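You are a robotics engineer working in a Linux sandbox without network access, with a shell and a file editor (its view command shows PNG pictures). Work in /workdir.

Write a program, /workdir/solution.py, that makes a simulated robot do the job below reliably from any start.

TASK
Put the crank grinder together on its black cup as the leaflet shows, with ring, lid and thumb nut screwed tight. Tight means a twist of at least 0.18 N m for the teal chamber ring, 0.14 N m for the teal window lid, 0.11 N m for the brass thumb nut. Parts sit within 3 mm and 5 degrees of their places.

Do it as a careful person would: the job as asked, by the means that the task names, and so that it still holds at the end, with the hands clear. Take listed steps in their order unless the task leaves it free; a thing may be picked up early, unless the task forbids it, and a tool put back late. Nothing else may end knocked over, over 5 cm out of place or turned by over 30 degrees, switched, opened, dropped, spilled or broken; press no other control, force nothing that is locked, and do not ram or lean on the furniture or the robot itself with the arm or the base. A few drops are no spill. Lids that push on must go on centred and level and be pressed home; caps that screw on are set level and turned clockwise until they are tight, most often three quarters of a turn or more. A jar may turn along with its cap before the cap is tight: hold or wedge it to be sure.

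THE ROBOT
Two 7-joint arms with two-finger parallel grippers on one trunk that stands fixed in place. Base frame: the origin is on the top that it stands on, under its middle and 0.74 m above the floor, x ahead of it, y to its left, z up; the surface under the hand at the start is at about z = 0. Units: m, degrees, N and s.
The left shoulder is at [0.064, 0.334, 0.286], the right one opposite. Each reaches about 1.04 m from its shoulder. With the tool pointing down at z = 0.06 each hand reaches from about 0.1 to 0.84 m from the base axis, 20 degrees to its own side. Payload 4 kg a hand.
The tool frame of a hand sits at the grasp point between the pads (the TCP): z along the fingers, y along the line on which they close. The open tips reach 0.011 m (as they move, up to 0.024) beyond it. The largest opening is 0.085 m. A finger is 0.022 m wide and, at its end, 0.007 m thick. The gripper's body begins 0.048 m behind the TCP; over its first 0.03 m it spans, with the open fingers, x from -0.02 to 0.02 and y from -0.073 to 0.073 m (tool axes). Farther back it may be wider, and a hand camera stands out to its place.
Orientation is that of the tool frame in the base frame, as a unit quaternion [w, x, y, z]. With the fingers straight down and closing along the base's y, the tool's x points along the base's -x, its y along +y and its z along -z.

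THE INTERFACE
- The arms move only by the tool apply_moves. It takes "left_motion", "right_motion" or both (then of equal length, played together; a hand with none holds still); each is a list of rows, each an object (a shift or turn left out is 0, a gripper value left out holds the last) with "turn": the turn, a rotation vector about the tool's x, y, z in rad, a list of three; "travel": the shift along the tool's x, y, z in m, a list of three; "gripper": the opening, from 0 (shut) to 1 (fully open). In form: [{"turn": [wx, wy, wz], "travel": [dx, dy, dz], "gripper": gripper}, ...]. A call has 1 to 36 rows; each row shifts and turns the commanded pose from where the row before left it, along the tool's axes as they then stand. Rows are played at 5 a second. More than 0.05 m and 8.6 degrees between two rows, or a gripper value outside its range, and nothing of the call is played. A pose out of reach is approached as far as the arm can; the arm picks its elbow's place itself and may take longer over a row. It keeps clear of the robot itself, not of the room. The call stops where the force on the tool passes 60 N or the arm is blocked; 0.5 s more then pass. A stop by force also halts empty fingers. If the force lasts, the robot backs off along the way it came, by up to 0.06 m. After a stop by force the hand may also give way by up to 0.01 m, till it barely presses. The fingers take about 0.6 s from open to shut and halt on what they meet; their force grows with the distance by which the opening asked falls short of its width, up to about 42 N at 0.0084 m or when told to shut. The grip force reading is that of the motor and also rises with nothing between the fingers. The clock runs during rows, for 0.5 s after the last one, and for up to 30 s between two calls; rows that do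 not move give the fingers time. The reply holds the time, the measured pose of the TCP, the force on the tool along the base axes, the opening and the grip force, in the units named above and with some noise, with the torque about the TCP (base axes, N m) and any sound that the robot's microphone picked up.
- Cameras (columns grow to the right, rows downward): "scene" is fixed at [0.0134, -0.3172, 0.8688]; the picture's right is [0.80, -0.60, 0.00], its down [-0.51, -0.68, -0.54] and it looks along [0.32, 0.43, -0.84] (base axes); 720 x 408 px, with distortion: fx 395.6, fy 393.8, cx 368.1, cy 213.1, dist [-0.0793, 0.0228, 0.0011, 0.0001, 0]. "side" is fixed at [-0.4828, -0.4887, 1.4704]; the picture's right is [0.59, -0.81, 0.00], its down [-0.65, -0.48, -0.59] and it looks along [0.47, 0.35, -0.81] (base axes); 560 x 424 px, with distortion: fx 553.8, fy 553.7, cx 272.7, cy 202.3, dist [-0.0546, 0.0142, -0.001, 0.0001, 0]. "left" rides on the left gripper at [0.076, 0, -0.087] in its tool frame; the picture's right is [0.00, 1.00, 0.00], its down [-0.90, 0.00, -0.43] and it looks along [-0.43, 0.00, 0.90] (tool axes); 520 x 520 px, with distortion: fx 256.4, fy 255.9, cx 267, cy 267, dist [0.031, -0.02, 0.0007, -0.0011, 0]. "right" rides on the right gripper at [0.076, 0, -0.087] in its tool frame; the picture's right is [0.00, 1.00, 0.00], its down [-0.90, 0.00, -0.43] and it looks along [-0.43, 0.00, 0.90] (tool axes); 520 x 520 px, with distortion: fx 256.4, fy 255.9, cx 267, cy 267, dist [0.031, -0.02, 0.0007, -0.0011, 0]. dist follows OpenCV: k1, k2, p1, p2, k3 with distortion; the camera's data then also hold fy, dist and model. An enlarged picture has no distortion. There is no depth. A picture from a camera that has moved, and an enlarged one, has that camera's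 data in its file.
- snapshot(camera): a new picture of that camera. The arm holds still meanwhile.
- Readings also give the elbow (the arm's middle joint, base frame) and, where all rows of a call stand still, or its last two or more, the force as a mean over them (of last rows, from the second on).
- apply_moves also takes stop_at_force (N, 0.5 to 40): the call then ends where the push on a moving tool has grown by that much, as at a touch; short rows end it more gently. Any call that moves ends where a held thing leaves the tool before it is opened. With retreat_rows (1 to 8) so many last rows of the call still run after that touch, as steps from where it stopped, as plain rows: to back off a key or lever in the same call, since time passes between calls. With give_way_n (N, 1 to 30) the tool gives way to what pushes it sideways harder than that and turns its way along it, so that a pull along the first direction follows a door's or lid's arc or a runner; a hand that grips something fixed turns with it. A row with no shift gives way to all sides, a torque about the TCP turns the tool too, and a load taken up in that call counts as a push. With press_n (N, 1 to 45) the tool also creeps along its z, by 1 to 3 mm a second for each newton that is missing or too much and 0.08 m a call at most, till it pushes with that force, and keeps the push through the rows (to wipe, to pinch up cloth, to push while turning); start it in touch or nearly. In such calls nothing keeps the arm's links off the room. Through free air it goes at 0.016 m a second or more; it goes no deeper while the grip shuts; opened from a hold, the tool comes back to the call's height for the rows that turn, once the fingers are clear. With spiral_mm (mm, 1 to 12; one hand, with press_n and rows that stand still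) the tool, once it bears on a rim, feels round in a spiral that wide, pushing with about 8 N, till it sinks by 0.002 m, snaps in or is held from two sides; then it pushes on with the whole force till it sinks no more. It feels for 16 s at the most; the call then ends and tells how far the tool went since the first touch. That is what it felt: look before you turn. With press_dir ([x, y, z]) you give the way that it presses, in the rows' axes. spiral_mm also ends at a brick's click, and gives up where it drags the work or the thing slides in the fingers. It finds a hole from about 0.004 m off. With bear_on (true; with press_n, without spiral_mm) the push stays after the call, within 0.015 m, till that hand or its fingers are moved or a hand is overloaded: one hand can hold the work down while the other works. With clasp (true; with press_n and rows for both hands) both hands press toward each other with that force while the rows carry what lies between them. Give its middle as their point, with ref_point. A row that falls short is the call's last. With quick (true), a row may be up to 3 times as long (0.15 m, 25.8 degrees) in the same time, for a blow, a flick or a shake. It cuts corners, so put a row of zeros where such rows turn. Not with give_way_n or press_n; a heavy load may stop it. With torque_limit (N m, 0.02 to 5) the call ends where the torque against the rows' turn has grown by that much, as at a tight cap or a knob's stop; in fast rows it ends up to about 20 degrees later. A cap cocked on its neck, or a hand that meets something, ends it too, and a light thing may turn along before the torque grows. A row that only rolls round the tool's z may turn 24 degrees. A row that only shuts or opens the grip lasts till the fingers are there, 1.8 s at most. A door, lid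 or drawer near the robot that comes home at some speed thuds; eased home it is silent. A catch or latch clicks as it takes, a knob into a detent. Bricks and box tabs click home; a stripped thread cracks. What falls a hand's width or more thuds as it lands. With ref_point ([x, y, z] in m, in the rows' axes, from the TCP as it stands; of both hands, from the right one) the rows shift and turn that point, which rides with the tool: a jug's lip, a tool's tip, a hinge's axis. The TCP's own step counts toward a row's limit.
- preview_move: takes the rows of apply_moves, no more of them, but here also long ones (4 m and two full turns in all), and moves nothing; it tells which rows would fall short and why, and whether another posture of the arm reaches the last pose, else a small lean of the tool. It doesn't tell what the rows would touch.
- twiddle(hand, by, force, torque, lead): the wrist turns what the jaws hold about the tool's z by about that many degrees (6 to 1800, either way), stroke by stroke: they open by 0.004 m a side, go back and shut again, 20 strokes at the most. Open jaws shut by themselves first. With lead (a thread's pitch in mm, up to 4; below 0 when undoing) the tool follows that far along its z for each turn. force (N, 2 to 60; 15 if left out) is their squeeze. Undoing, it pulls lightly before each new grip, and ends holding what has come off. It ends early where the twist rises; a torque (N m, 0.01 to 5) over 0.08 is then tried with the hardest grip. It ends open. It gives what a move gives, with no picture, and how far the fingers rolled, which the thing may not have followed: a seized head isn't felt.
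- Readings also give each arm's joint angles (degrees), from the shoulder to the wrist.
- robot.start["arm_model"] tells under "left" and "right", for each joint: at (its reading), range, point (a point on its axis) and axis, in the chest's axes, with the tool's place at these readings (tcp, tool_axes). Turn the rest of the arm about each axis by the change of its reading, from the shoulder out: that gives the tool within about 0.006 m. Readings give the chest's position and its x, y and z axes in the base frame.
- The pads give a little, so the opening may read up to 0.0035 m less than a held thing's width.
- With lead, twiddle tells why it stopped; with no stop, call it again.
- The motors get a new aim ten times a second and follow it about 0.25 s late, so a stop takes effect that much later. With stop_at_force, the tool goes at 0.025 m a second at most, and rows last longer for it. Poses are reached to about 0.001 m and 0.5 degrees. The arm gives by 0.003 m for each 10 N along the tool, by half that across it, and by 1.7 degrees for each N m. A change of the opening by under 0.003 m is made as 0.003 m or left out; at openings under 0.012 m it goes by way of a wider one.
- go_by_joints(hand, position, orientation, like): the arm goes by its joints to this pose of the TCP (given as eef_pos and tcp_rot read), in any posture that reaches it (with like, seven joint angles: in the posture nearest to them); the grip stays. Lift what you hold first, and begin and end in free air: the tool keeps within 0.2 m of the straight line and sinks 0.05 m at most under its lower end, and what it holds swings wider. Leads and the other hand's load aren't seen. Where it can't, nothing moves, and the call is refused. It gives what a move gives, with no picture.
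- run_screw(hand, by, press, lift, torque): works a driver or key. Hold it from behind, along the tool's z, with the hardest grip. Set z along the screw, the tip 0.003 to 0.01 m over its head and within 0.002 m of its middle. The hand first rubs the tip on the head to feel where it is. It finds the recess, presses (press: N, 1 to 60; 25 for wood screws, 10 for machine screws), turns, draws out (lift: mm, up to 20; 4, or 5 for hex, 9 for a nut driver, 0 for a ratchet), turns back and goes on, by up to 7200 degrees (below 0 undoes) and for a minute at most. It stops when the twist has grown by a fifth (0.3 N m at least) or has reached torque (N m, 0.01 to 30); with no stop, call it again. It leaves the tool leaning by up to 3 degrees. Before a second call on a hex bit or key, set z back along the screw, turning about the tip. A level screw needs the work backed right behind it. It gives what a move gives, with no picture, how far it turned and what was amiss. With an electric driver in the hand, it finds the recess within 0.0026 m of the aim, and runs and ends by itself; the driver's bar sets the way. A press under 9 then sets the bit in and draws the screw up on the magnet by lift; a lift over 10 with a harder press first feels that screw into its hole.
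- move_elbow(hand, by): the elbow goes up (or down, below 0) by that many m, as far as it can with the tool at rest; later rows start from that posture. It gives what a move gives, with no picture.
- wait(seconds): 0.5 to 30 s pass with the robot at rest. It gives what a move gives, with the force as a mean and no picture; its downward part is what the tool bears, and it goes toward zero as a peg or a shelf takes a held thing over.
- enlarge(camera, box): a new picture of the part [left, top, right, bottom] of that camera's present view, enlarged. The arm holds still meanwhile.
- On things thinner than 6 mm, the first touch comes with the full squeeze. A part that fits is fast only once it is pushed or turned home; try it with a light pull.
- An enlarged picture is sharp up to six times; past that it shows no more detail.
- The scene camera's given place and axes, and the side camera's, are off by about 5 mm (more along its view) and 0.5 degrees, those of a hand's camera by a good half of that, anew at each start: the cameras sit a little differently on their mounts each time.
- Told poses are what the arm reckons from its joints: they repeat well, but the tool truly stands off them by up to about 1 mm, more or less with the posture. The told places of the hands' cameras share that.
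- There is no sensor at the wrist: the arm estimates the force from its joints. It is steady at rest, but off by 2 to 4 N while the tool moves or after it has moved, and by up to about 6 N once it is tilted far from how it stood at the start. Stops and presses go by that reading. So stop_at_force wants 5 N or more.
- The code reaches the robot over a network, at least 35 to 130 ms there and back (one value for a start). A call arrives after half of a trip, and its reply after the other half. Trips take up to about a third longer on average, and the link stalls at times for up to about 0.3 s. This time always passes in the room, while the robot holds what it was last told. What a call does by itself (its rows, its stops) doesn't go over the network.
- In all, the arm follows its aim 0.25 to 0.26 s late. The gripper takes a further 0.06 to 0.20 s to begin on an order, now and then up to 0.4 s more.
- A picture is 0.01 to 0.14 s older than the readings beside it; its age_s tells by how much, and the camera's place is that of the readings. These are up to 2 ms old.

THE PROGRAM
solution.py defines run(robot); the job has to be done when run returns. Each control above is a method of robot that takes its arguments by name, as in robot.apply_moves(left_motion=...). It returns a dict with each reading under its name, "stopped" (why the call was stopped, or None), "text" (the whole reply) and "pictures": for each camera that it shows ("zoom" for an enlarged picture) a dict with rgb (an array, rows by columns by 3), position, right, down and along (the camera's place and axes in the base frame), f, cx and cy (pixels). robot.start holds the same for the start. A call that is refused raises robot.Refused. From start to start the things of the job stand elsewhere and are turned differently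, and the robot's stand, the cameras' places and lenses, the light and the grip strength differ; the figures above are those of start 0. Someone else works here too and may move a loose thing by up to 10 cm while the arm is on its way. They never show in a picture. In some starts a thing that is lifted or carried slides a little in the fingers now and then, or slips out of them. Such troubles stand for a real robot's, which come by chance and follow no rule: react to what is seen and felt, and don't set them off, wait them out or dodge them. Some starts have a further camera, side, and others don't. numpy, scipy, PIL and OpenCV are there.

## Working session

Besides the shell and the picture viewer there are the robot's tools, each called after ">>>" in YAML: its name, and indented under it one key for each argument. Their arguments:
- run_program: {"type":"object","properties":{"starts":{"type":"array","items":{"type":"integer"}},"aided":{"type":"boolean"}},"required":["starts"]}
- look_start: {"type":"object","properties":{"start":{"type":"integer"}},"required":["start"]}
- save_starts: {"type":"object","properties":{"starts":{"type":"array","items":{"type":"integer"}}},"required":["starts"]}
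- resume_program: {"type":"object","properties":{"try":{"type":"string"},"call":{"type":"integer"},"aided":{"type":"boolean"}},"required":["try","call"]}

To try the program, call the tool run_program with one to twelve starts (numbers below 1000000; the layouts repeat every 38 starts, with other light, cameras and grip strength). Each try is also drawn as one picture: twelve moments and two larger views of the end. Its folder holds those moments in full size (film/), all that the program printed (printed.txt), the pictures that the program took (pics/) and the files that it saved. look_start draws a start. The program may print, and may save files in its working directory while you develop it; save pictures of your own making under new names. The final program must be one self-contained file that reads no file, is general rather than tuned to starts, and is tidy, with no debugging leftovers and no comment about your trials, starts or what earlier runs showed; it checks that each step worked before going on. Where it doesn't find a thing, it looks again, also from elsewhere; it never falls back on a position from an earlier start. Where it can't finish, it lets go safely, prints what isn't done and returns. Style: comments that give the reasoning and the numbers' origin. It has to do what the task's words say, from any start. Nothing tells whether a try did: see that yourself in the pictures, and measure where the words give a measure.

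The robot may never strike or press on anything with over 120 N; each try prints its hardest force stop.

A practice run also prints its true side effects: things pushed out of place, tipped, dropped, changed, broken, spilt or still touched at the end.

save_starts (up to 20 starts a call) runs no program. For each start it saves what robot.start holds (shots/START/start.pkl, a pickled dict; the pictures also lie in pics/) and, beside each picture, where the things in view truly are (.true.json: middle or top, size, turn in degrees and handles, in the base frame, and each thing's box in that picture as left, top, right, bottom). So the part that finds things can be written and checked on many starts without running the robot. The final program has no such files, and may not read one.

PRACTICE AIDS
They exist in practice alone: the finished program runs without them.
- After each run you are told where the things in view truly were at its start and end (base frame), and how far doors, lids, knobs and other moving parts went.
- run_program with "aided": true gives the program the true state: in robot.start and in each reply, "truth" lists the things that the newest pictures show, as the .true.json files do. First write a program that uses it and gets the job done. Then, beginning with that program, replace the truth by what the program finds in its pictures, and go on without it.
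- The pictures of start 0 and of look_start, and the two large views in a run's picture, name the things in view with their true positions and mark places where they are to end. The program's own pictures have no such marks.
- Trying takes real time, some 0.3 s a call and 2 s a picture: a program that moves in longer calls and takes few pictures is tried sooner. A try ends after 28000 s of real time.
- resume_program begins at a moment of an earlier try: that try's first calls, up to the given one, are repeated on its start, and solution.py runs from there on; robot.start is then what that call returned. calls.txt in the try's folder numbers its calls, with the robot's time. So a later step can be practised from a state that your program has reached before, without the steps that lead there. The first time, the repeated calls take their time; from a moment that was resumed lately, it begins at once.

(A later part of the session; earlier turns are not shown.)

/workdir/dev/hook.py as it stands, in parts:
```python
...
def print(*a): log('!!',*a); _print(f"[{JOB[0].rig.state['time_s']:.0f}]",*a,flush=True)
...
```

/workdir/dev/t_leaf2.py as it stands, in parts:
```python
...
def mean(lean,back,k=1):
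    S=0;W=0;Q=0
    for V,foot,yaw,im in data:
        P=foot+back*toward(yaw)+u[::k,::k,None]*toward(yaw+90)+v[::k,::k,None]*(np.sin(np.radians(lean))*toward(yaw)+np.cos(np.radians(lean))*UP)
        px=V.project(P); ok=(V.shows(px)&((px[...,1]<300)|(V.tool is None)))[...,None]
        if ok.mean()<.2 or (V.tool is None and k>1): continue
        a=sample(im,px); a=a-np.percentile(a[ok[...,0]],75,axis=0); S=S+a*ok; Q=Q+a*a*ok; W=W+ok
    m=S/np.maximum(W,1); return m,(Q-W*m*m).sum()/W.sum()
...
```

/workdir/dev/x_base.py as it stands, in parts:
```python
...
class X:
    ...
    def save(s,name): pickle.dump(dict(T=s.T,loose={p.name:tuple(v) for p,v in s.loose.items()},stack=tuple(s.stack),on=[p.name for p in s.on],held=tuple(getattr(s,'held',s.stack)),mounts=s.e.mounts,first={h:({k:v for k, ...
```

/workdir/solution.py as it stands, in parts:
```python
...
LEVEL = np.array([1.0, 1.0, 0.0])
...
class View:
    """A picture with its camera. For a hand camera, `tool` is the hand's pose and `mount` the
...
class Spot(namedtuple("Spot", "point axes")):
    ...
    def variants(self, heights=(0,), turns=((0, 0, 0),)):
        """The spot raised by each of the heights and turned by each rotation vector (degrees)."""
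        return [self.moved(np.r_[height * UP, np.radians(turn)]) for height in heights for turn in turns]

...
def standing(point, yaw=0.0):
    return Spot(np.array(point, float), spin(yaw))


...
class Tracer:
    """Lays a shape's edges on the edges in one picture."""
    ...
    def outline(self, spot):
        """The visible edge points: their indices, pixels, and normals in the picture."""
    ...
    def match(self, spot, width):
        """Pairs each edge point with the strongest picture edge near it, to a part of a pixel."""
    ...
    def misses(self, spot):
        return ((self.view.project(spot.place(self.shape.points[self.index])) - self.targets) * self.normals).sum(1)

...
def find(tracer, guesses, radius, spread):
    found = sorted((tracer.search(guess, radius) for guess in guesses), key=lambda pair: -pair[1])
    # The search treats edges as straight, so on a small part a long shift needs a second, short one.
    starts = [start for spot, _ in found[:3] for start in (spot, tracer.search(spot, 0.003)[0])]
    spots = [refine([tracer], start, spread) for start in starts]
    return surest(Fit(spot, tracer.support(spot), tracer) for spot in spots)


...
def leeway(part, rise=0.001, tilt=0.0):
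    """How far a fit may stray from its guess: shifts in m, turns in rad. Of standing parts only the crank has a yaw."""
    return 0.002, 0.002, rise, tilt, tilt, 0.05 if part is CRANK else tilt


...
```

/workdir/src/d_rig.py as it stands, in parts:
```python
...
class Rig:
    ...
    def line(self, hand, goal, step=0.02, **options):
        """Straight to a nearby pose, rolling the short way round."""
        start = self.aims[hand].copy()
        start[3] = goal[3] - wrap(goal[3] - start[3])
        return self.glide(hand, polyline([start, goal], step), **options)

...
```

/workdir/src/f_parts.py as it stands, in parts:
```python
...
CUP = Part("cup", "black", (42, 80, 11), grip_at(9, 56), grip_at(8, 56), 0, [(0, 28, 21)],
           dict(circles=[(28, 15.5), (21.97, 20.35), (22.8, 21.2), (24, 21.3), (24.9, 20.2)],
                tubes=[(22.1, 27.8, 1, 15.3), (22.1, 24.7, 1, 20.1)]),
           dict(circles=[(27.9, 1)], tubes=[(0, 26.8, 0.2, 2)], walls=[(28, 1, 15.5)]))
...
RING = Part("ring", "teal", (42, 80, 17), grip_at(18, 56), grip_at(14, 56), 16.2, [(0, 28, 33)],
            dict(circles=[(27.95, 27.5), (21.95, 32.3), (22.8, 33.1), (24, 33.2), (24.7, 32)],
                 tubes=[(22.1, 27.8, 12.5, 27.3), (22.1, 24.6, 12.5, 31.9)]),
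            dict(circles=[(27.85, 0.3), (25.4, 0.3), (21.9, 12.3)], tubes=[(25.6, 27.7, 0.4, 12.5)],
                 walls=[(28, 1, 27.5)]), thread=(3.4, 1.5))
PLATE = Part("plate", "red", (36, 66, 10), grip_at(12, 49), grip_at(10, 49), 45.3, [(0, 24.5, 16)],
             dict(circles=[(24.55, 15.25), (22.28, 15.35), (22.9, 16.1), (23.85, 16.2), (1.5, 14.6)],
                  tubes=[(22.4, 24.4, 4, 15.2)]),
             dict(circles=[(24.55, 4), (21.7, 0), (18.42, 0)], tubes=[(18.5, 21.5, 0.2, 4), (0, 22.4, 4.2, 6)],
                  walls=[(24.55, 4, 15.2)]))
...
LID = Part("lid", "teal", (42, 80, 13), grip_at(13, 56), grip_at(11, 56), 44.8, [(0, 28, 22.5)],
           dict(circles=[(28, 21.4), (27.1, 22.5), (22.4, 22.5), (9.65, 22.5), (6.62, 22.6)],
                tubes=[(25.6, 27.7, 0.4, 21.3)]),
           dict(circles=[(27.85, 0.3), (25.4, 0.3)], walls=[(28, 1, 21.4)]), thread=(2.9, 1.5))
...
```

```bash
cd /workdir && grep -n "def calibrate" -A62 src/i_bench.py; grep -n "SEEN\|GLIMPSED\|FAINT" src/*.py
```

```text
159:    def calibrate(self, hand, overviews):
160-        """Views a broad round part from both sides, from straight above and from higher up."""
161-        stations = ((-100, 0.075, 0), (0, 0.07, 0.07), (0, 0.135, 0), (100, 0.075, 0))
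162-        choices = []
163-        for part in (CUP, RING, LID, PLATE):
164-            # Ring and lid look alike from afar, so either teal patch may be either of them.
165-            places = candidates(part, overviews, self.furniture + self.rig.body)
166-            for point in places[:2 if part.colour == "teal" else 1]:
167-                yaws = heading(point - self.rig.arms[hand].shoulder) + vec(0, -30, 30, -60, 60)
168-                poses = np.array([[pose_at(point + height * UP - back * toward(yaw + turn), yaw + turn)
169-                                   for turn, height, back in stations] for yaw in yaws])
170-                marks = self.rig.rate(hand, poses, FULL_GAP, self.furniture) - 0.1 * np.arange(len(yaws))
171-                # The camera serves best where it was calibrated: in front of the robot.
172-                choices.append((marks.max() - 20 * norm(point - vec(0.3, 0, 0)), part, point, poses[marks.argmax()]))
173-        for _, part, point, poses in sorted(choices, key=lambda choice: -choice[0]):
174-            try:
175-                fits = []
176-                for pose in poses:
177-                    self.go([hand], pose[None, None], FULL_GAP, [])
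178-                    guesses = standing(point).variants(np.arange(-0.014, 0.0141, 0.002))
179-                    fits.append(self.eyes.fit(hand, part, guesses, 0.018, leeway(part, 0.003)))
180-                    if fits[-1].support < SEEN:
181-                        raise Trouble(f"this is not the {part.name}")
182-                    point = fits[-1].spot.point * LEVEL
183-                return self.eyes.calibrate(hand, fits)
184-            except Trouble as trouble:
185-                print(f"Calibrating on the {part.name} failed: {trouble}.")
186-        raise Trouble(f"the {hand} camera could not be calibrated")
187-
188-    def inspect(self, part, point):
189-        """Looks closely at a patch of the part's colour; True if it is the part."""
190-        floor = self.spots[part].point[2] if part in self.built else 0.0
191-        point = point + floor * UP
192-        hand = self.look_at(point + part.patch[2] * UP, 0.1, but=part)
193-        # The crank's patch is its knob, and its arm may point any way from there.
194-        if part is CRANK:
195-            guesses = [standing(point - CRANK_ARM * toward(yaw), yaw) for yaw in np.arange(0, 360, 4.0)]
196-        else:
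197-            guesses = [standing(point + by) for by in np.vstack([0 * UP, 0.008 * toward(np.arange(0, 360, 60))])]
198-        fit = self.eyes.fit(hand, part, guesses, 0.012, leeway(part))
199-        if self.convincing(fit, part, SEEN):
200-            self.record(part, standing(np.r_[fit.spot.point[:2], floor], fit.spot.yaw))
201-            return True
202-        return False
203-
204-    def examine(self, part, point):
205-        """Looks from three sides for a part that may lie any way up, near a point on what bears
206-        it; True if it is there."""
207-        middle, views = point + part.patch[2] * UP, []
208-        for _ in range(3):
209-            views.append(self.eyes.zoom(self.look_at(middle, 0.1, earlier=views), middle[None], STRAY + part.span))
210-        spot, support, _ = find_lying(part, views, point, STRAY)
211-        # Seen from its side, the nut's chamfers are brass on brass.
212-        if support < (FAINT if part is NUT and 45 < spot.tilt < 135 else GLIMPSED):
213-            return False
214-        flat = spot.tilt < 4 and spot.point[2] < 0.003
215-        self.spots[part] = standing(spot.point * LEVEL, spot.yaw) if flat else spot
216-        return True
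217-
218-    def searches(self, near):
219-        """Ever wider sets of overviews: round a place, then of the whole table, then from elsewhere."""
220-        if near is not None:
221-            try:
src/g_eyes.py:10:SEEN, GLIMPSED, FAINT = 0.66, 0.57, 0.48
src/g_eyes.py:67:        if min(tracer.support(spot) for tracer, spot in zip(tracers, spots)) < SEEN:
src/i_bench.py:63:    def convincing(self, fit, part, share=GLIMPSED):
src/i_bench.py:66:        return fit.support >= (FAINT if covered else share)
src/i_bench.py:180:                    if fits[-1].support < SEEN:
src/i_bench.py:199:        if self.convincing(fit, part, SEEN):
src/i_bench.py:212:        if support < (FAINT if part is NUT and 45 < spot.tilt < 135 else GLIMPSED):
src/j_hands.py:53:            if fit.support >= (FAINT if lies else GLIMPSED):
src/j_hands.py:105:        for scope, share in ((1, SEEN), (3, GLIMPSED)):
```

```bash
cd /workdir && cat src/g_eyes.py
```

```text
# ---------------------------------------------------------------- measuring from close by

# How far a hand camera may sit off its told place (m) and turn (rad), in the tool's axes.
MOUNT_SPREAD = (0.003, 0.003, 0.006, 0.007, 0.007, 0.007)
# The share of an outline's points that must lie on edges. The right part gives some 80 %, a wrong
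# one up to 50 %, the bare table 25 %. To tell a part it takes the first; to confirm one where it is
# expected, or to tell one in three views, the second; the third where some edges are hidden or faint.
SEEN, GLIMPSED, FAINT = 0.66, 0.57, 0.48
Fit = namedtuple("Fit", "spot support tracer")


class Eyes:
    """The hand cameras, with what has been learnt about how they sit on their hands."""

    def __init__(self, rig):
        self.rig = rig
        self.first = {hand: View(rig.robot.start["pictures"][hand], rig.pose(hand)) for hand in HANDS}
        self.mounts = {}

    def zoom(self, hand, points, margin):
        """An enlarged picture of the points, with a margin (m) round them."""
        first = self.first[hand]
        seen = Spot(points.mean(0), np.eye(3)).within(self.rig.pose(hand)).carried(first.tool)
        pixels = first.project(seen.place(points - points.mean(0)))
        middle = (pixels.min(0) + pixels.max(0)) / 2
        if not first.shows(middle):
            raise Trouble("the place is out of the camera's view")
        # Enlarging more than six times shows no more detail.
        size = max(np.ptp(pixels, axis=0).max() / 2 + margin * first.scale(seen.point), first.size[0] / 12)
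        box = np.clip(np.r_[middle - size, middle + size], 0, np.tile(first.size, 2))
        picture = self.rig.call("enlarge", camera=hand, box=[int(v) for v in box])["pictures"]["zoom"]
        return View(picture, self.rig.pose(hand), self.mounts.get(hand))

    def fit(self, hand, part, guesses, radius, spread):
        """Takes a picture and finds the part within `radius` of one of the guessed spots.
        A part that is out of the picture has no support."""
        shape = part.shape if min(guess.tilt for guess in guesses) < 40 else part.whole
        points = np.concatenate([guess.place(shape.points[::5]) for guess in guesses])
        try:
            view = self.zoom(hand, points, radius + 0.003)
            return find(Tracer(view, shape, self.rig.gap(hand)), guesses, radius, spread)
        except Trouble:
            return Fit(guesses[0], 0.0, None)

    def calibrate(self, hand, fits):
        """Finds the camera's mount from fits of one round part that stands on the table, seen from
        several sides. Each view may be off by 0.15 mm of its own, as the arm's readings are."""
        spots, _, tracers = zip(*fits)
        middle = standing(np.mean([spot.point for spot in spots], 0) * LEVEL)

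        def arrange(x):
            for tracer in tracers:
                tracer.view.remount(x[:6])
            return [standing(middle.point + np.r_[x[6:8], 0] + own) for own in x[8:].reshape(-1, 3)]

        def residuals(x):
            return np.concatenate([tracer.weights * tracer.misses(spot) for tracer, spot in zip(tracers, arrange(x))])

        spread = MOUNT_SPREAD + (0.005, 0.005) + (0.00015,) * 3 * len(tracers)
        for width in (2, 2, 1.5):
            for tracer, spot in zip(tracers, spots):
                tracer.match(spot, width)
            x = solve(residuals, spread)
            spots = arrange(x)
        if min(tracer.support(spot) for tracer, spot in zip(tracers, spots)) < SEEN:
            raise Trouble("the views of the part disagree")
        self.mounts[hand] = x[:6]
        self.first[hand].remount(x[:6])


def surest(fits):
    return max(fits, key=lambda fit: fit.support)


def find(tracer, guesses, radius, spread):
    found = sorted((tracer.search(guess, radius) for guess in guesses), key=lambda pair: -pair[1])
    # The search treats edges as straight, so on a small part a long shift needs a second, short one.
    starts = [start for spot, _ in found[:3] for start in (spot, tracer.search(spot, 0.003)[0])]
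    spots = [refine([tracer], start, spread) for start in starts]
    return surest(Fit(spot, tracer.support(spot), tracer) for spot in spots)


def sweep(tracers, guesses, radius):
    """The guesses, best first, each moved to where its lines of sight cross."""
    scores, sights = (np.array(each) for each in zip(*(tracer.sweep(guesses, radius) for tracer in tracers)))
    across = np.eye(3) - sights[..., None] * sights[..., None, :]
    origins = np.array([tracer.view.origin for tracer in tracers])[:, None]
    # A faint pull toward the guess settles what nearly parallel sights leave open.
    pulls = apply(across, origins).sum(0) + 0.01 * np.array([guess.point for guess in guesses])
    points = np.linalg.solve(across.sum(0) + 0.01 * np.eye(3), pulls[..., None])
    return [Spot(points[index, :, 0], guesses[index].axes) for index in np.argsort(-scores.sum(0))]


def find_lying(part, views, point, radius):
    """Finds a part however it lies, near a point on what bears it, in pictures from several sides."""
    tracers = [Tracer(view, part.whole) for view in views]
    # A shifted outline is seen from a slightly wrong angle, so the first round only finds the place.
    for _ in range(2):
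        guesses = sweep(tracers, [part.resting(axes, point) for axes in attitudes(part)], radius)
        point = np.r_[guesses[0].place(part.middle)[:2], point[2]]

    def judge(guess):
        spot = refine(tracers, guess, (0.003,) * 3 + (0.1,) * 3, (8, 5, 3))
        # The arm's readings put each view up to a millimetre off.
        support = np.mean([tracer.support(refine([tracer], spot, (0.0005,) * 3 + (0.01,) * 3)) for tracer in tracers])
        # A part neither floats nor sinks in; on another part, the height of its rest is less sure.
        rests = abs(spot.place(part.whole.points)[:, 2].min() - point[2]) < 0.0035 + 0.2 * point[2]
        return Fit(spot, support * rests, tracers[0])

    # The coarse score favours outlines with few edges, so each way of lying gets its own chance.
    bands = ((0, 5), (5, 50), (50, 130), (130, 175), (175, 181))
    groups = [[guess for guess in guesses if low <= guess.tilt < high] for low, high in bands]
    best = surest(judge(guess) for group in groups for guess in group[:2])
    if part is NUT:
        # Its faces differ only in the bore's countersink, which is wider underneath.
        inverted = Spot(best.spot.place(NUT.height * UP), best.spot.axes @ DOWN)
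        return surest([judge(best.spot), judge(inverted)])
    return best
```

```bash
cd /workdir && cat src/e_view.py; grep -n "def leeway" -A12 src/*.py; ls runs/043_start206; ls runs/043_start206/pics | sed -n 1,80p | tr '\n' ' '; cat runs/043_start206/pics/058_zoom.json
```

```text
# ---------------------------------------------------------------- pictures and outlines

class View:
    """A picture with its camera. For a hand camera, `tool` is the hand's pose and `mount` the
    camera's error on it: a shift (m) and a turn (rad), both in the tool's axes."""

    def __init__(self, picture, tool=None, mount=None):
        self.picture, self.tool = picture, tool
        self.rgb = np.asarray(picture["rgb"])
        self.size = vec(*self.rgb.shape[1::-1])
        self.focal = vec(picture["f"], picture.get("fy", picture["f"]))
        self.middle = vec(picture["cx"], picture["cy"])
        self.dist = picture.get("dist")
        self.remount(np.zeros(6) if mount is None else mount)

    def remount(self, mount):
        tool = np.eye(3) if self.tool is None else axes_of(self.tool)
        self.origin = self.picture["position"] + tool @ mount[:3]
        self.axes = rotation(tool @ mount[3:]) @ np.array([self.picture[k] for k in ("right", "down", "along")]).T

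    def project(self, points):
        local = (points - self.origin) @ self.axes
        xy = local[..., :2] / np.maximum(local[..., 2:], 1e-3)
        if self.dist is not None:
            k1, k2, p1, p2, k3 = self.dist
            x, y = xy[..., 0], xy[..., 1]
            # Beyond the picture's corners the lens polynomial would fold back into the picture.
            r2 = np.minimum(x * x + y * y, 2.5)
            xy = xy * (1 + r2 * (k1 + r2 * (k2 + r2 * k3)))[..., None] + np.stack(
                [2 * p1 * x * y + p2 * (r2 + 2 * x * x), p1 * (r2 + 2 * y * y) + 2 * p2 * x * y], -1)
        return xy * self.focal + self.middle

    def shows(self, pixels, border=0):
        return ((pixels >= border) & (pixels <= self.size - 1 - border)).all(-1)

    def scale(self, point):
        """Pixels to a metre at that point."""
        return self.focal[0] / ((point - self.origin) @ self.axes[:, 2])


def sample(image, pixels):
    return cv2.remap(image, pixels.astype(np.float32), None, cv2.INTER_LINEAR, borderMode=cv2.BORDER_REPLICATE)


class Spot(namedtuple("Spot", "point axes")):
    """Where a part is: the middle of its underside, and its axes (z up when it stands upright)."""

    def moved(self, change):
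        return Spot(self.point + change[:3], rotation(change[3:]) @ self.axes)

    def place(self, local):
        return self.point + local @ self.axes.T

    def within(self, pose):
        """The same spot in the frame of a tool pose."""
        tool = axes_of(pose)
        return Spot((self.point - pose[:3]) @ tool, tool.T @ self.axes)

    def carried(self, pose):
        """The reverse of `within`."""
        tool = axes_of(pose)
        return Spot(pose[:3] + tool @ self.point, tool @ self.axes)

    def variants(self, heights=(0,), turns=((0, 0, 0),)):
        """The spot raised by each of the heights and turned by each rotation vector (degrees)."""
        return [self.moved(np.r_[height * UP, np.radians(turn)]) for height in heights for turn in turns]

    def level(self, point, yaw):
        """For a spot in the tool frame: the tool pose that carries it upright to the point."""
        axis = DOWN @ self.axes[:, 2]
        hinge = np.cross(axis, UP)
        lean = hinge * np.arctan2(norm(hinge), axis[2]) / max(norm(hinge), 1e-12)
        return turned(np.r_[point - rotation(lean) @ DOWN @ self.point, 0.0, np.degrees(lean[:2])], point, yaw)

    @property
    def tilt(self):
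        return np.degrees(np.arccos(np.clip(self.axes[2, 2], -1, 1)))

    @property
    def yaw(self):
        return heading(self.axes[:, 0])


def standing(point, yaw=0.0):
    return Spot(np.array(point, float), spin(yaw))


class Shape:
    """The edges of a part and the solids that can hide them, in mm from the middle of its underside.
    circles: (radius, z[, x]); lines: (x, y, z, x, y, z); walls: (radius, low, high[, x]), which show
    an edge where the sight grazes them; tubes: (inner, outer, low, high[, x]); bars: middle and half size."""

    def __init__(self, circles=(), lines=(), walls=(), tubes=(), bars=()):
        edges = []
        for radius, z, *x in circles:
            around = np.linspace(0, 360, int(24 + 3 * radius), endpoint=False)
            edges.append(np.c_[radius * toward(around) + vec(sum(x), 0, z), toward(around + 90), 0 * toward(around)])
        straights = [(vec(*line[:3]), vec(*line[3:]), vec(0, 0, 0), 1.5) for line in lines]
        straights += [(radius * out + vec(sum(x), 0, low), radius * out + vec(sum(x), 0, high), out, 0.7)
                      for radius, low, high, *x in walls for out in toward(np.arange(0, 360, 10.0))]
        for a, b, out, density in straights:
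            points = np.linspace(a, b, int(3 + density * norm(b - a)))[1:-1]
            edges.append(np.c_[points, np.tile(np.r_[(b - a) / norm(b - a), out], (len(points), 1))])
        points, self.tangents, self.outward = np.hsplit(np.concatenate(edges), 3)
        self.points = points * MM
        self.tubes = np.array([list(tube) + [0] * (5 - len(tube)) for tube in tubes]).reshape(-1, 5) * MM
        self.bars = np.array(bars).reshape(-1, 2, 3) * MM

    def visible(self, view, spot, gap=None):
        """The indices of the edge points that neither the part itself nor the fingers (at this gap) hide."""
        sight = (view.origin - spot.point) @ spot.axes - self.points
        grazed = np.abs((sight * self.outward).sum(1)) <= np.sin(np.radians(5)) * norm(sight[:, :2])
        index = np.flatnonzero(grazed & view.shows(view.project(spot.place(self.points)), 3))
        # Each line of sight is followed for the breadth of the widest part, in steps finer than the thinnest wall.
        steps = np.arange(0.7, 56, 0.7)[:, None] * MM
        rays = self.points[index, None] + (sight / norm(sight)[:, None])[index, None] * steps
        hidden = np.zeros(rays.shape[:2], bool)
        for inner, outer, low, high, x in self.tubes:
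            square = (rays[..., 0] - x) ** 2 + rays[..., 1] ** 2
            hidden |= (square >= inner ** 2) & (square < outer ** 2) & (rays[..., 2] > low) & (rays[..., 2] < high)
        for middle, half in self.bars:
            hidden |= (np.abs(rays - middle) < half).all(-1)
        if gap is not None:
            x, y, z = np.moveaxis((spot.place(rays) - view.tool[:3]) @ axes_of(view.tool), -1, 0)
            hidden |= (np.abs(x) < 0.012) & (np.abs(np.abs(y) - gap / 2 - 0.007) < 0.0077) & (z < reach(gap) + MM)
        return index[~hidden.any(1)]


class Tracer:
    """Lays a shape's edges on the edges in one picture."""

    def __init__(self, view, shape, gap=None):
        self.view, self.shape, self.gap = view, shape, gap
        # A logarithm makes the faint edges of black parts count like those of bright ones.
        self.image = cv2.GaussianBlur(np.log(view.rgb.astype(np.float32) + 20), (0, 0), 1.0)

    def outline(self, spot):
        """The visible edge points: their indices, pixels, and normals in the picture."""
        index = self.shape.visible(self.view, spot, self.gap)
        if len(index) < 12:
            raise Trouble("the part is out of the picture")
        points = self.shape.points[index]
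        pixels = self.view.project(spot.place(points))
        along = self.view.project(spot.place(points + 0.1 * MM * self.shape.tangents[index])) - pixels
        return index, pixels, along[:, ::-1] * vec(1, -1) / norm(along)[:, None]

    def profiles(self, spot, width):
        """The outline, and for each of its points the picture's edge strength along its normal, a pixel apart."""
        index, pixels, normals = self.outline(spot)
        across = pixels[:, None] + np.arange(-width - 1, width + 2)[:, None] * normals[:, None]
        values = sum(sample(self.image, across + k * normals[:, None, ::-1] * vec(-1, 1)) for k in (-2, 0, 2)) / 3
        return index, pixels, normals, norm(values[:, 2:] - values[:, :-2]) / 2

    def search(self, spot, radius):
        """The level shift, up to `radius`, that puts most of the part's edges on edges, and its score."""
        scale = self.view.scale(spot.point)
        width = int(radius * scale * 1.1) + 2
        index, pixels, normals, strength = self.profiles(spot, width)
        strength = np.minimum(strength, 0.12) ** 0.5
        steps = np.arange(-radius, radius, 1.5 / scale)
        grid = np.stack(np.meshgrid(steps, steps), -1).reshape(-1, 2)
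        grid = grid[norm(grid) <= radius]
        points = spot.place(self.shape.points[index])
        slopes = ((self.view.project(points + MM * np.eye(3)[:2, None]) - pixels) * normals).sum(-1) / MM
        columns = np.clip(np.rint(grid @ slopes).astype(int) + width, 0, 2 * width)
        score = strength[np.arange(len(index)), columns].mean(1)
        return Spot(spot.point + np.r_[grid[score.argmax()], 0], spot.axes), score.max()

    def sweep(self, spots, radius):
        """A coarse search for many spots, in cells of 1 mm: for each its best score and the line
        of sight on which it then lies."""
        cell, span = self.view.scale(spots[0].point) * MM, int(radius / MM)
        image = cv2.GaussianBlur(self.image, (0, 0), 0.3 * cell)
        dy, dx = np.gradient(image, axis=(0, 1))
        directions = toward(np.arange(0, 180, 22.5))
        edges = np.array([np.minimum(norm(dx * x + dy * y) * cell, 0.25) for x, y, _ in directions])
        # Texture has edges of all directions: only what one direction has over the others counts.
        edges = np.sqrt(np.maximum(edges - 0.7 * edges.mean(0), 0))
        edges = [cv2.GaussianBlur(edge, (0, 0), 0.6 * cell) for edge in edges]
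        edges = [np.pad(cv2.resize(edge, None, fx=1 / cell, fy=1 / cell), (span, span + 2)) for edge in edges]
        windows = sliding_window_view(np.array(edges), (2 * span + 1,) * 2, (1, 2))
        scores, sights = [], []
        for spot in spots:
            _, pixels, normals = self.outline(spot)
            columns, rows = (pixels / cell).astype(int).T
            score = windows[np.rint(heading(normals) / 22.5).astype(int) % 8, rows, columns].mean(0)
            shift = (vec(*np.unravel_index(score.argmax(), score.shape))[::-1] - span) * cell
            scores.append(score.max())
            pixel = self.view.project(spot.point) + shift
            sights.append(self.view.axes @ np.r_[(pixel - self.view.middle) / self.view.focal, 1])
        return np.array(scores), np.array(sights) / norm(np.array(sights))[:, None]

    def match(self, spot, width):
        """Pairs each edge point with the strongest picture edge near it, to a part of a pixel."""
        index, pixels, normals, strength = self.profiles(spot, int(2 * width) + 1)
        left, mid, right = strength[:, :-2], strength[:, 1:-1], strength[:, 2:]
        offsets = np.arange(mid.shape[1]) - mid.shape[1] // 2
        # A step of 1.2 % in brightness stands out from the grain; one of 5 % counts in full.
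        peaks = np.where((mid > left) & (mid >= right) & (mid > 0.012), mid ** 0.5, 0)
        peaks = peaks * np.exp(-0.5 * (offsets / width) ** 2)
        pick = np.arange(len(index)), peaks.argmax(1)
        found = peaks[pick] > 0
        a, b, c = left[pick][found], mid[pick][found], right[pick][found]
        offset = offsets[pick[1]][found] + 0.5 * (a - c) / (a - 2 * b + c)
        self.seen, self.index, self.normals = len(index), index[found], normals[found]
        self.targets = pixels[found] + offset[:, None] * self.normals
        self.weights = np.minimum(b / 0.05, 1.0) ** 0.5

    def misses(self, spot):
        return ((self.view.project(spot.place(self.shape.points[self.index])) - self.targets) * self.normals).sum(1)

    def support(self, spot):
        """The share of the visible edge points that lie on a picture edge."""
        self.match(spot, 1.5)
        return (self.weights * (np.abs(self.misses(spot)) < 1.3)).sum() / self.seen


def solve(residuals, spread):
    """Robust least squares for a change whose entries are expected within `spread` (0: fixed)."""
    spread = np.array(spread, float)
    free = np.eye(len(spread))[spread > 0] * spread
    x = np.zeros(len(free))
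    # The first round takes all points alike; later ones discount those that lie far off.
    for scale in (30.0, 2.0, 1.0, 1.0, 1.0):
        misses = residuals(x @ free)
        jac = np.array([residuals((x + 0.01 * unit) @ free) - misses for unit in np.eye(len(x))]).T / 0.01
        # Edge points err in runs, not one by one: ten of them count as one good to half a pixel.
        weights = 0.4 / (1 + (misses / scale) ** 2)
        x = x - np.linalg.solve(jac.T @ (weights[:, None] * jac) + np.eye(len(x)), jac.T @ (weights * misses) + x)
    return x @ free


def refine(tracers, start, spread, widths=(5, 3, 2, 1.5)):
    """The spot near `start` (within `spread`: shift in m, turn in rad) that fits the pictures best."""
    def residuals(change):
        return np.concatenate([tracer.weights * tracer.misses(start.moved(change)) for tracer in tracers])

    spot = start
    for width in widths:
        for tracer in tracers:
            tracer.match(spot, width)
        spot = start.moved(solve(residuals, spread))
    return spot
src/i_bench.py:18:def leeway(part, rise=0.001, tilt=0.0):
src/i_bench.py-19-    """How far a fit may stray from its guess: shifts in m, turns in rad. Of standing parts only the crank has a yaw."""
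src/i_bench.py-20-    return 0.002, 0.002, rise, tilt, tilt, 0.05 if part is CRANK else tilt
src/i_bench.py-21-
src/i_bench.py-22-
src/i_bench.py-23-class Bench:
src/i_bench.py-24-    """What stands where, and the looking that keeps this up to date."""
src/i_bench.py-25-
src/i_bench.py-26-    def __init__(self, robot):
src/i_bench.py-27-        self.rig = Rig(robot)
src/i_bench.py-28-        self.eyes = Eyes(self.rig)
src/i_bench.py-29-        # Until the furniture is found, all space up to the leaflet's top counts as taken.
src/i_bench.py-30-        self.furniture = [lambda p: p[..., 2] - BOARD_LENGTH * np.cos(BOARD_LEAN) - 0.01]
calls.txt
film
film.png
pics
printed.txt
solution.py
000_left.json 000_left.png 000_right.json 000_right.png 000_scene.json 000_scene.png 000_side.json 000_side.png 019_left.json 019_left.png 023_left.json 023_left.png 026_left.json 026_left.png 030_left.json 030_left.png 040_right.json 040_right.png 043_right.json 043_right.png 047_right.json 047_right.png 050_right.json 050_right.png 054_zoom.json 054_zoom.png 058_zoom.json 058_zoom.png 062_zoom.json 062_zoom.png 065_zoom.json 065_zoom.png 069_zoom.json 069_zoom.png 072_zoom.json 072_zoom.png 076_zoom.json 076_zoom.png 093_left.json 093_left.png 096_left.json 096_left.png 100_left.json 100_left.png 103_left.json 103_left.png 113_right.json 113_right.png 116_right.json 116_right.png 119_right.json 119_right.png 123_right.json 123_right.png 127_zoom.json 127_zoom.png 131_zoom.json 131_zoom.png 134_zoom.json 134_zoom.png 137_zoom.json 137_zoom.png 147_zoom.json 147_zoom.png 151_zoom.json 151_zoom.png 154_zoom.json 154_zoom.png 157_zoom.json 157_zoom.png 167_zoom.json 167_zoom.png 170_zoom.json 170_zoom.png 173_zoom.json 173_zoom.png 176_zoom.json 176_zoom.png 179_zoom.json 179_zoom.png {"position":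 [0.193, 0.1067, 0.1564], "right": [0.688, -0.7258, 0.0011], "down": [-0.6566, -0.6218, 0.427], "along": [-0.3092, -0.2944, -0.9043], "f": 573.1, "cx": 247.4, "cy": 486.4, "age_s": 0.042}
```

```bash
cd /workdir && sed -n 1,135p runs/043_start206/calls.txt | cut -c1-150 | grep -n -i "enlarge\|snapshot" | head -60; ls dev; sed -n 1,40p dev/mock.py
```

```text
15:15 36.7 s snapshot
18:18 39.7 s snapshot
21:21 41.9 s snapshot
24:24 45.0 s snapshot
32:32 56.6 s snapshot
35:35 59.7 s snapshot
38:38 61.9 s snapshot
41:41 64.9 s snapshot
44:44 81.5 s enlarge
47:47 86.1 s enlarge
50:50 90.9 s enlarge
53:53 94.1 s enlarge
56:56 98.9 s enlarge
59:59 102.8 s enlarge
62:62 107.5 s enlarge
77:77 127.9 s snapshot
80:80 130.9 s snapshot
83:83 133.2 s snapshot
86:86 136.1 s snapshot
94:94 147.8 s snapshot
97:97 150.8 s snapshot
100:100 153.0 s snapshot
103:103 156.0 s snapshot
106:106 171.7 s enlarge
109:109 176.3 s enlarge
112:112 178.8 s enlarge
115:115 183.5 s enlarge
123:123 206.8 s enlarge
126:126 211.4 s enlarge
129:129 213.9 s enlarge
132:132 218.8 s enlarge
aid.py
build.sh
dbg.py
e1.py
e10.py
e11.py
e12.py
e13.py
e14.py
e2.py
e3.py
e4.py
e5.py
e6.py
e7.py
e8.py
e9.py
ed.py
fit1.py
fit2.py
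fit3.py
fit4.py
hook.py
kin0.py
lay.py
lib0.py
low.py
ly.py
mock.py
mockall.sh
mockt.py
mont.py
off.py
refit.py
reps.py
resume.py
show.py
sol_042.py
sol_043.py
src_old1
src_old2
src_old3
src_old4
src_old5
st.py
stuck.py
sv.py
t_cal.py
t_col.py
t_held.py
t_leaf.py
t_leaf2.py
t_ly.py
t_mask.py
t_mut.py
t_nut.py
t_plan.py
t_shaft.py
t_start.py
t_sv.py
tw.py
winds.py
x_base.py
# kinematic mock: no physics, no pictures; catches python errors and planning dead ends
exec(open('/workdir/dev/t_plan.py').read().split("if __name__")[0])
import traceback
def mm(v): return np.round(np.array(v)*1000,1)
class Stop(Exception): pass
class Mock:
    class Refused(Exception): pass
    def __init__(s,n):
        s.start=FakeRobot(n).start; s.arms={h:Arm(s.start,h) for h in HANDS}; s.q={h:np.array(s.start[h+'_joint angles']) for h in HANDS}; s.gap={h:.085 for h in HANDS}
        s.cmd={}; s.t=0; s.J=None; s.worst=(1,''); s.short=0
        for h in HANDS: t,R,_,_=s.arms[h].forward(s.q[h]); s.cmd[h]=(t,R)
        s.start.update(s.reply())
    def reply(s):
        r=dict(stopped=None,text='every row is in reach',time_s=s.t)
        for h in HANDS:
            t,R,_,_=s.arms[h].forward(s.q[h]); x,y,z,w=Rotation.from_matrix(R).as_quat()
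            r.update({h+'_eef_pos':t.tolist(),h+'_tcp_rot':[w,x,y,z],h+'_joint angles':s.q[h].tolist(),h+'_finger_gap':s.gap[h],h+'_wrist_force':[0,0,0],h+'_torque':[0,0,0]})
        return r
    def apply_moves(s,left_motion=None,right_motion=None,**k):
        h,rows=('left',left_motion) if left_motion else ('right',right_motion); t,R=s.cmd[h]; P=[]
        assert 1<=len(rows)<=36
        for r in rows:
            tr,tu=np.array(r.get('travel',[0,0,0.])),np.array(r.get('turn',[0,0,0.]))
            assert norm(tr)<=.05 and (norm(tu)<=np.radians(8.6) or norm(tu[:2])<1e-6 and norm(tu)<np.radians(24)),(tr,tu)
            P.append(pose_of(t+R@tr/2,R@rotation(tu/2))); t,R=t+R@tr,R@rotation(tu); P.append(pose_of(t,R))
            if 'gripper' in r: s.gap[h]=r['gripper']*.085
        q=s.arms[h].follow(s.q[h],np.array(P)[None])[0]; ok=np.isfinite(q).all(1); lim=np.minimum(q-s.arms[h].range[:,0],s.arms[h].range[:,1]-q).min(1)
        who=[f.name for f in traceback.extract_stack() if 'src' in f.filename and f.name not in('call','play','glide','line','shift')][-3:]
        if not ok.all() or lim.min()<0: raise Stop(f"SHORT {h} {who} {np.round(q[np.nanargmin(lim) if ok.all() else ok.sum()-1])}")
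        s.q[h]=q[ok][-1] if ok.any() else s.q[h]; s.cmd[h]=(t,R); s.t+=.2*len(rows)+.6
        if s.J and s.J.explored and ok.any():
            c=s.J.rig.clearance(h,q[ok],s.gap[h],s.J.furniture).min()
            if c<s.worst[0] and 'set_gap' not in who: s.worst=(c,who)
        return s.reply()
    def preview_move(s,**k): return s.reply()
    def wait(s,seconds): s.t+=seconds; return s.reply()
    def go_by_joints(s,hand,position,orientation,like):
        w,x,y,z=orientation; R=Rotation.from_quat([x,y,z,w]).as_matrix(); p=pose_of(np.array(position),R)
        s.q[hand]=s.arms[hand].follow(np.array(like),np.array([[p,p,p]]))[0,-1]; s.cmd[hand]=(np.array(position),R); s.t+=6; s.leaps=getattr(s,'leaps',0)+1; return s.reply()
class MJob(Job):
```

```bash
cd /workdir && cat > dev/t_cal2.py <<'EOF'
import sys,json,glob
exec(open('/workdir/solution.py').read())
from PIL import Image
def load(d,n):
    j=json.load(open(f'{d}/pics/{n:03d}_zoom.json')); p={k:(np.array(v) if isinstance(v,list) else v) for k,v in j.items()}
    p['rgb']=np.array(Image.open(f'{d}/pics/{n:03d}_zoom.png').convert('RGB')); return p
def ground(v,z=0.01):
    ray=v.axes@np.r_[(v.size/2-v.middle)/v.focal,1]; return (v.origin+ray*(z-v.origin[2])/ray[2])*LEVEL
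d='runs/043_start206'; tiles=[]
for n,part in ((54,RING),(58,RING),(65,PLATE),(69,PLATE),(72,CUP),(76,CUP)):
    v=View(load(d,n)); pt=ground(v,part.height/2); out=[]
    for lo,tilt,rad in ((0.014,0,0.018),(0.03,0,0.018),(0.014,0.02,0.018)):
        f=find(Tracer(v,part.shape),standing(pt).variants(np.arange(-lo,lo+1e-4,0.002)),rad,leeway(part,0.003,tilt))
        out.append(f'{f.support:.2f} at {np.round(f.spot.point*1000,1)} tilt {f.spot.tilt:.1f}')
        if len(out)==1:
            im=v.rgb.copy(); t=f.tracer; idx,px,_=t.outline(f.spot); t.match(f.spot,1.5); good=set(t.index[np.abs(t.misses(f.spot))<1.3])
            for i,p in zip(idx,px): cv2.circle(im,tuple(int(round(c)) for c in p),1,(0,255,0) if i in good else (255,0,0),-1)
            tiles.append(cv2.resize(im,(440,440)))
    print(n,part.name,v.size,np.round(v.origin,3),' | '.join(out))
Image.fromarray(np.vstack([np.hstack(tiles[0::2]),np.hstack(tiles[1::2])])).save('/tmp/cal2.png')
EOF
python dev/t_cal2.py; cat src/f_parts.py | sed -n 1,75p
```

```text
54 ring [520. 520.] [0.231 0.04  0.158] 0.84 at [1.875e+02 9.800e+01 1.000e-01] tilt 0.0 | 0.84 at [1.875e+02 9.800e+01 1.000e-01] tilt 0.0 | 0.87 at [187.3  98.2  -0.2] tilt 0.3
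58 ring [520. 520.] [0.193 0.107 0.156] 0.79 at [194.2 104.4   0.6] tilt 0.0 | 0.79 at [194.2 104.4   0.6] tilt 0.0 | 0.79 at [194.5 104.5   0.6] tilt 0.7
65 plate [520. 520.] [ 0.326 -0.129  0.161] 0.95 at [ 3.106e+02 -5.530e+01  1.000e-01] tilt 0.0 | 0.95 at [ 3.106e+02 -5.530e+01  1.000e-01] tilt 0.0 | 0.95 at [310.5 -55.2  -0. ] tilt 0.3
69 plate [520. 520.] [ 0.322 -0.052  0.156] 0.57 at [319.  -53.6  -4.2] tilt 0.0 | 0.57 at [319.  -53.6  -4.2] tilt 0.0 | 0.59 at [319.  -53.5  -4.2] tilt 0.8
72 cup [520. 520.] [0.414 0.194 0.16 ] 0.87 at [3.544e+02 2.345e+02 1.000e-01] tilt 0.0 | 0.87 at [3.544e+02 2.345e+02 1.000e-01] tilt 0.0 | 0.87 at [354.3 234.5   0. ] tilt 0.2
76 cup [520. 520.] [0.357 0.246 0.154] 0.56 at [358.5 241.5  -5.5] tilt 0.0 | 0.56 at [358.5 241.5  -5.5] tilt 0.0 | 0.56 at [358.2 241.5  -5.8] tilt 0.7


# ---------------------------------------------------------------- the parts

def square(half, z):
    corners = [(half, half), (-half, half), (-half, -half), (half, -half)]
    return [(*a, z, *b, z) for a, b in zip(corners, corners[1:] + corners[:1])]


# Where the pads go on a part (m), how far apart they then are, and whether it is round there.
Grip = namedtuple("Grip", "point width round")


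def grip_at(z, width, x=0.0, is_round=True):
    return Grip(vec(x, 0, z) * MM, width * MM, is_round)


class Part:
    """Sizes in mm, measured on enlarged pictures. patch: least and greatest breadth of its patch of
    colour, and that patch's height; grip: for putting it on; spare: the grip for a part that lies
    over; seat: height of its underside in the finished grinder; bulk: drums (x, radius, height)
    that cover it; thread: its length and pitch; top: the edges by which it is measured when it
    stands; rest: its other edges."""

    def __init__(self, name, colour, patch, grip, spare, seat, bulk, top, rest, thread=(0, 0)):
        self.name, self.colour, self.patch = name, colour, np.array(patch) * MM
        self.grip, self.spare, self.width, self.seat = grip, spare, grip.width, seat * MM
        self.thread, self.pitch = np.array(thread) * MM
        around = toward(np.arange(0, 360, 45.0))
        self.drums = np.array([[vec(x, 0, z) + radius * out for z in (0, height) for out in around]
                               for x, radius, height in bulk]) * MM
        self.height = self.drums[..., 2].max()
        self.middle = vec(spare.point[0], 0, self.patch[2])
        self.span = norm(self.drums - self.middle).max()
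        self.shape = Shape(**top)
        self.whole = Shape(**{kind: top.get(kind, []) + rest.get(kind, []) for kind in {**top, **rest}})

    def top(self, spot):
        return spot.place(self.drums)[..., 2].max()

    def obstacles(self, spot):
        return [drum(rims.mean(0), norm((rims - rims.mean(0))[:, :2]).max(), rims[:, 2].max())
                for rims in spot.place(self.drums)]

    def balls(self, spot):
        """Balls of 6 mm radius just inside the part's rims, which are what could strike something."""
        inward = self.drums.mean(1, keepdims=True) - self.drums
        centres = self.drums + 0.006 * (np.sign(inward) * UP + inward * LEVEL / norm(inward * LEVEL)[..., None])
        return np.insert(spot.place(centres.reshape(-1, 3)), 3, 0.006, axis=1)

    def resting(self, axes, point):
        """The spot with these axes whose middle is over the point and whose lowest edge is level with it."""
        return Spot(point - np.r_[(axes @ self.middle)[:2], (self.whole.points @ axes[2]).min()], axes)


# The crank's knob: its distance from the shaft and its thickness.
CRANK_ARM, KNOB_WIDTH = 0.0421, 0.015
CUP = Part("cup", "black", (42, 80, 11), grip_at(9, 56), grip_at(8, 56), 0, [(0, 28, 21)],
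           dict(circles=[(28, 15.5), (21.97, 20.35), (22.8, 21.2), (24, 21.3), (24.9, 20.2)],
                tubes=[(22.1, 27.8, 1, 15.3), (22.1, 24.7, 1, 20.1)]),
           dict(circles=[(27.9, 1)], tubes=[(0, 26.8, 0.2, 2)], walls=[(28, 1, 15.5)]))
SCREEN = Part("screen", "yellow", (36, 66, 8), grip_at(11.5, 49), grip_at(8, 49), 17.2, [(0, 24.5, 12.4)],
              dict(circles=[(24.55, 11.7), (23.8, 12.5), (18.42, 12)], tubes=[(18.5, 24.4, 4, 11.6)]),
              dict(circles=[(24.55, 4.3), (21.5, 0.5), (18.42, 0.8)], tubes=[(18.6, 21.3, 0.6, 4)],
                   walls=[(24.55, 4.3, 11.7)]))
RING = Part("ring", "teal", (42, 80, 17), grip_at(18, 56), grip_at(14, 56), 16.2, [(0, 28, 33)],
            dict(circles=[(27.95, 27.5), (21.95, 32.3), (22.8, 33.1), (24, 33.2), (24.7, 32)],
                 tubes=[(22.1, 27.8, 12.5, 27.3), (22.1, 24.6, 12.5, 31.9)]),
            dict(circles=[(27.85, 0.3), (25.4, 0.3), (21.9, 12.3)], tubes=[(25.6, 27.7, 0.4, 12.5)],
                 walls=[(28, 1, 27.5)]), thread=(3.4, 1.5))
PLATE = Part("plate", "red", (36, 66, 10), grip_at(12, 49), grip_at(10, 49), 45.3, [(0, 24.5, 16)],
             dict(circles=[(24.55, 15.25), (22.28, 15.35), (22.9, 16.1), (23.85, 16.2), (1.5, 14.6)],
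                  tubes=[(22.4, 24.4, 4, 15.2)]),
             dict(circles=[(24.55, 4), (21.7, 0), (18.42, 0)], tubes=[(18.5, 21.5, 0.2, 4), (0, 22.4, 4.2, 6)],
                  walls=[(24.55, 4, 15.2)]))
```

View /tmp/cal2.png

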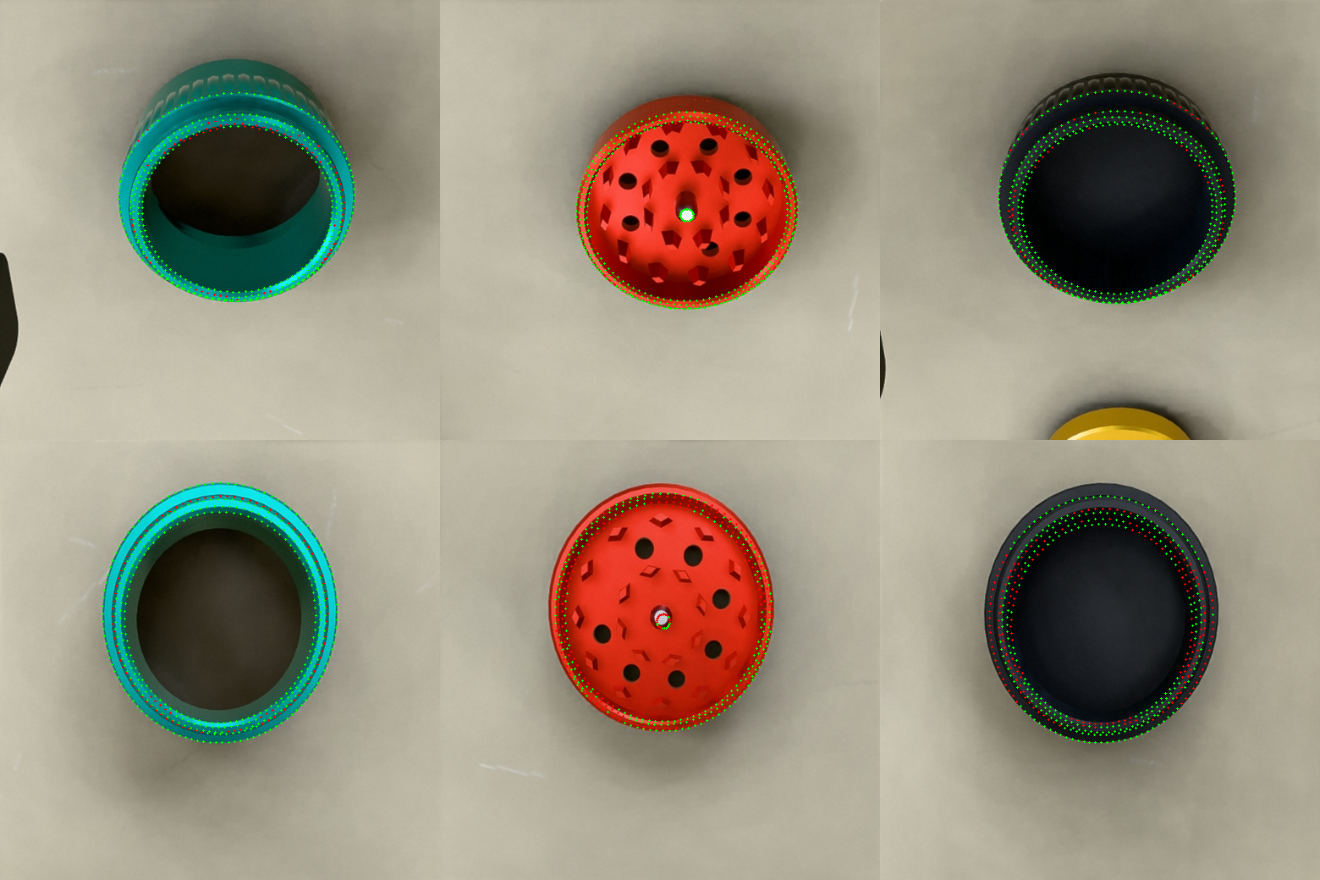

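```bash
cd /workdir && cat > dev/t_cal3.py <<'EOF'
exec(open('/workdir/dev/t_cal2.py').read().split("d='runs")[0])
import time,os
H=np.arange(-0.014,0.0141,0.002)
def colour(v):
    h,w=v.rgb.shape[:2]; hsv=cv2.cvtColor(v.rgb[h//4:3*h//4,w//4:3*w//4],cv2.COLOR_RGB2HSV).reshape(-1,3).astype(int)
    s=hsv[:,1]>120; teal=(s&(hsv[:,0]>75)&(hsv[:,0]<100)&(hsv[:,2]>50)).mean(); red=(s&((hsv[:,0]<8)|(hsv[:,0]>172))&(hsv[:,2]>70)).mean()
    return (RING,LID) if teal>0.05 else (PLATE,) if red>0.1 else (CUP,)
for d in sys.argv[1:]:
    ns=sorted(int(os.path.basename(f).split('_')[0]) for f in glob.glob(d+'/pics/*_zoom.png'))[:10]; line=[]
    for n in ns:
        v=View(load(d,n))
        for part in colour(v):
            try:
                t=Tracer(v,part.shape); f=find(t,standing(ground(v,part.height*0.8)).variants(H),0.018,leeway(part,0.003))
                g=find(t,standing(f.spot.point*LEVEL).variants(H),0.004,leeway(part,0.003))
            except Trouble: continue
            line.append(f'{part.name[0]}{f.support*100:.0f}'+(f'>{g.support*100:.0f}' if g.support>f.support+0.03 else ''))
        line.append('|')
    print(d[-3:],' '.join(line),flush=True)
EOF
(python dev/t_cal3.py runs/043_start{185,186,187,188,189,190} > /tmp/a.txt &  python dev/t_cal3.py runs/043_start{192,194,203,206,211,220} > /tmp/b.txt; wait); cat /tmp/a.txt /tmp/b.txt
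```

```text
185 c92 | c96 | c93 | c83 | p89 | p79 | p90 | p82 | c81 | c33 |
186 r47 l91 | r47 l91 | r46 l76 | r40 l88 | r36 l89 | p89 | p83 | p90 | p85 | c89 |
187 r84 l49 | r84 l50>55 | r83 l44 | r85 l47 | p90 | p80 | p89 | p86 | c84 | c42 |
188 c87 | c95 | c85 | c86 | c89 | c95 | c85 | c79 | c85 | c32 |
189 r38 l92 | r44 l93 | r37 l71 | r33 l88 | r41 l91 | p86 | p81 | p90 | p82 | c79 |
190 r42 l91 | r48 l92 | r48 l84 | r38 l84 | r39 l87 | r85 l54 | r85 l62 | r91 l55 | r89 l52>55 | c84 |
192 r85 l49 | r79 l41 | r84 l42>47 | r85 l44>48 | p94 | p87 | p94 | p88 | c89 | c38>43 |
194 r88 l55 | r87 l53 | r80 l58 | r85 l47 | r82 l52 | r88 l53 | r88 l55 | r78 l58 | r88 l56 | r83 l51>55 |
203 r88 l58 | r85 l53>59 | r82 l52 | r79 l50 | r81 l56 | r83 l48 | r77 l48 | r84 l46 | r83 l46 | c89 |
206 r85 l44>50 | r79 l39>44 | r88 l50 | p95 | p57>92 | c87 | c55>95 | r87 l48>52 | r80 l43 | r81 l42 |
211 r44 l91 | r39>47 l91 | r41>51 l89 | r39 l85 | r42 l90 | p93 | p55>84 | r85 l42>45 | r83 l43>47 | r83 l52 |
220 c88 | c93 | c88 | c86 | c86 | c88>92 | c85 | c79 | c84 | c33 |
```

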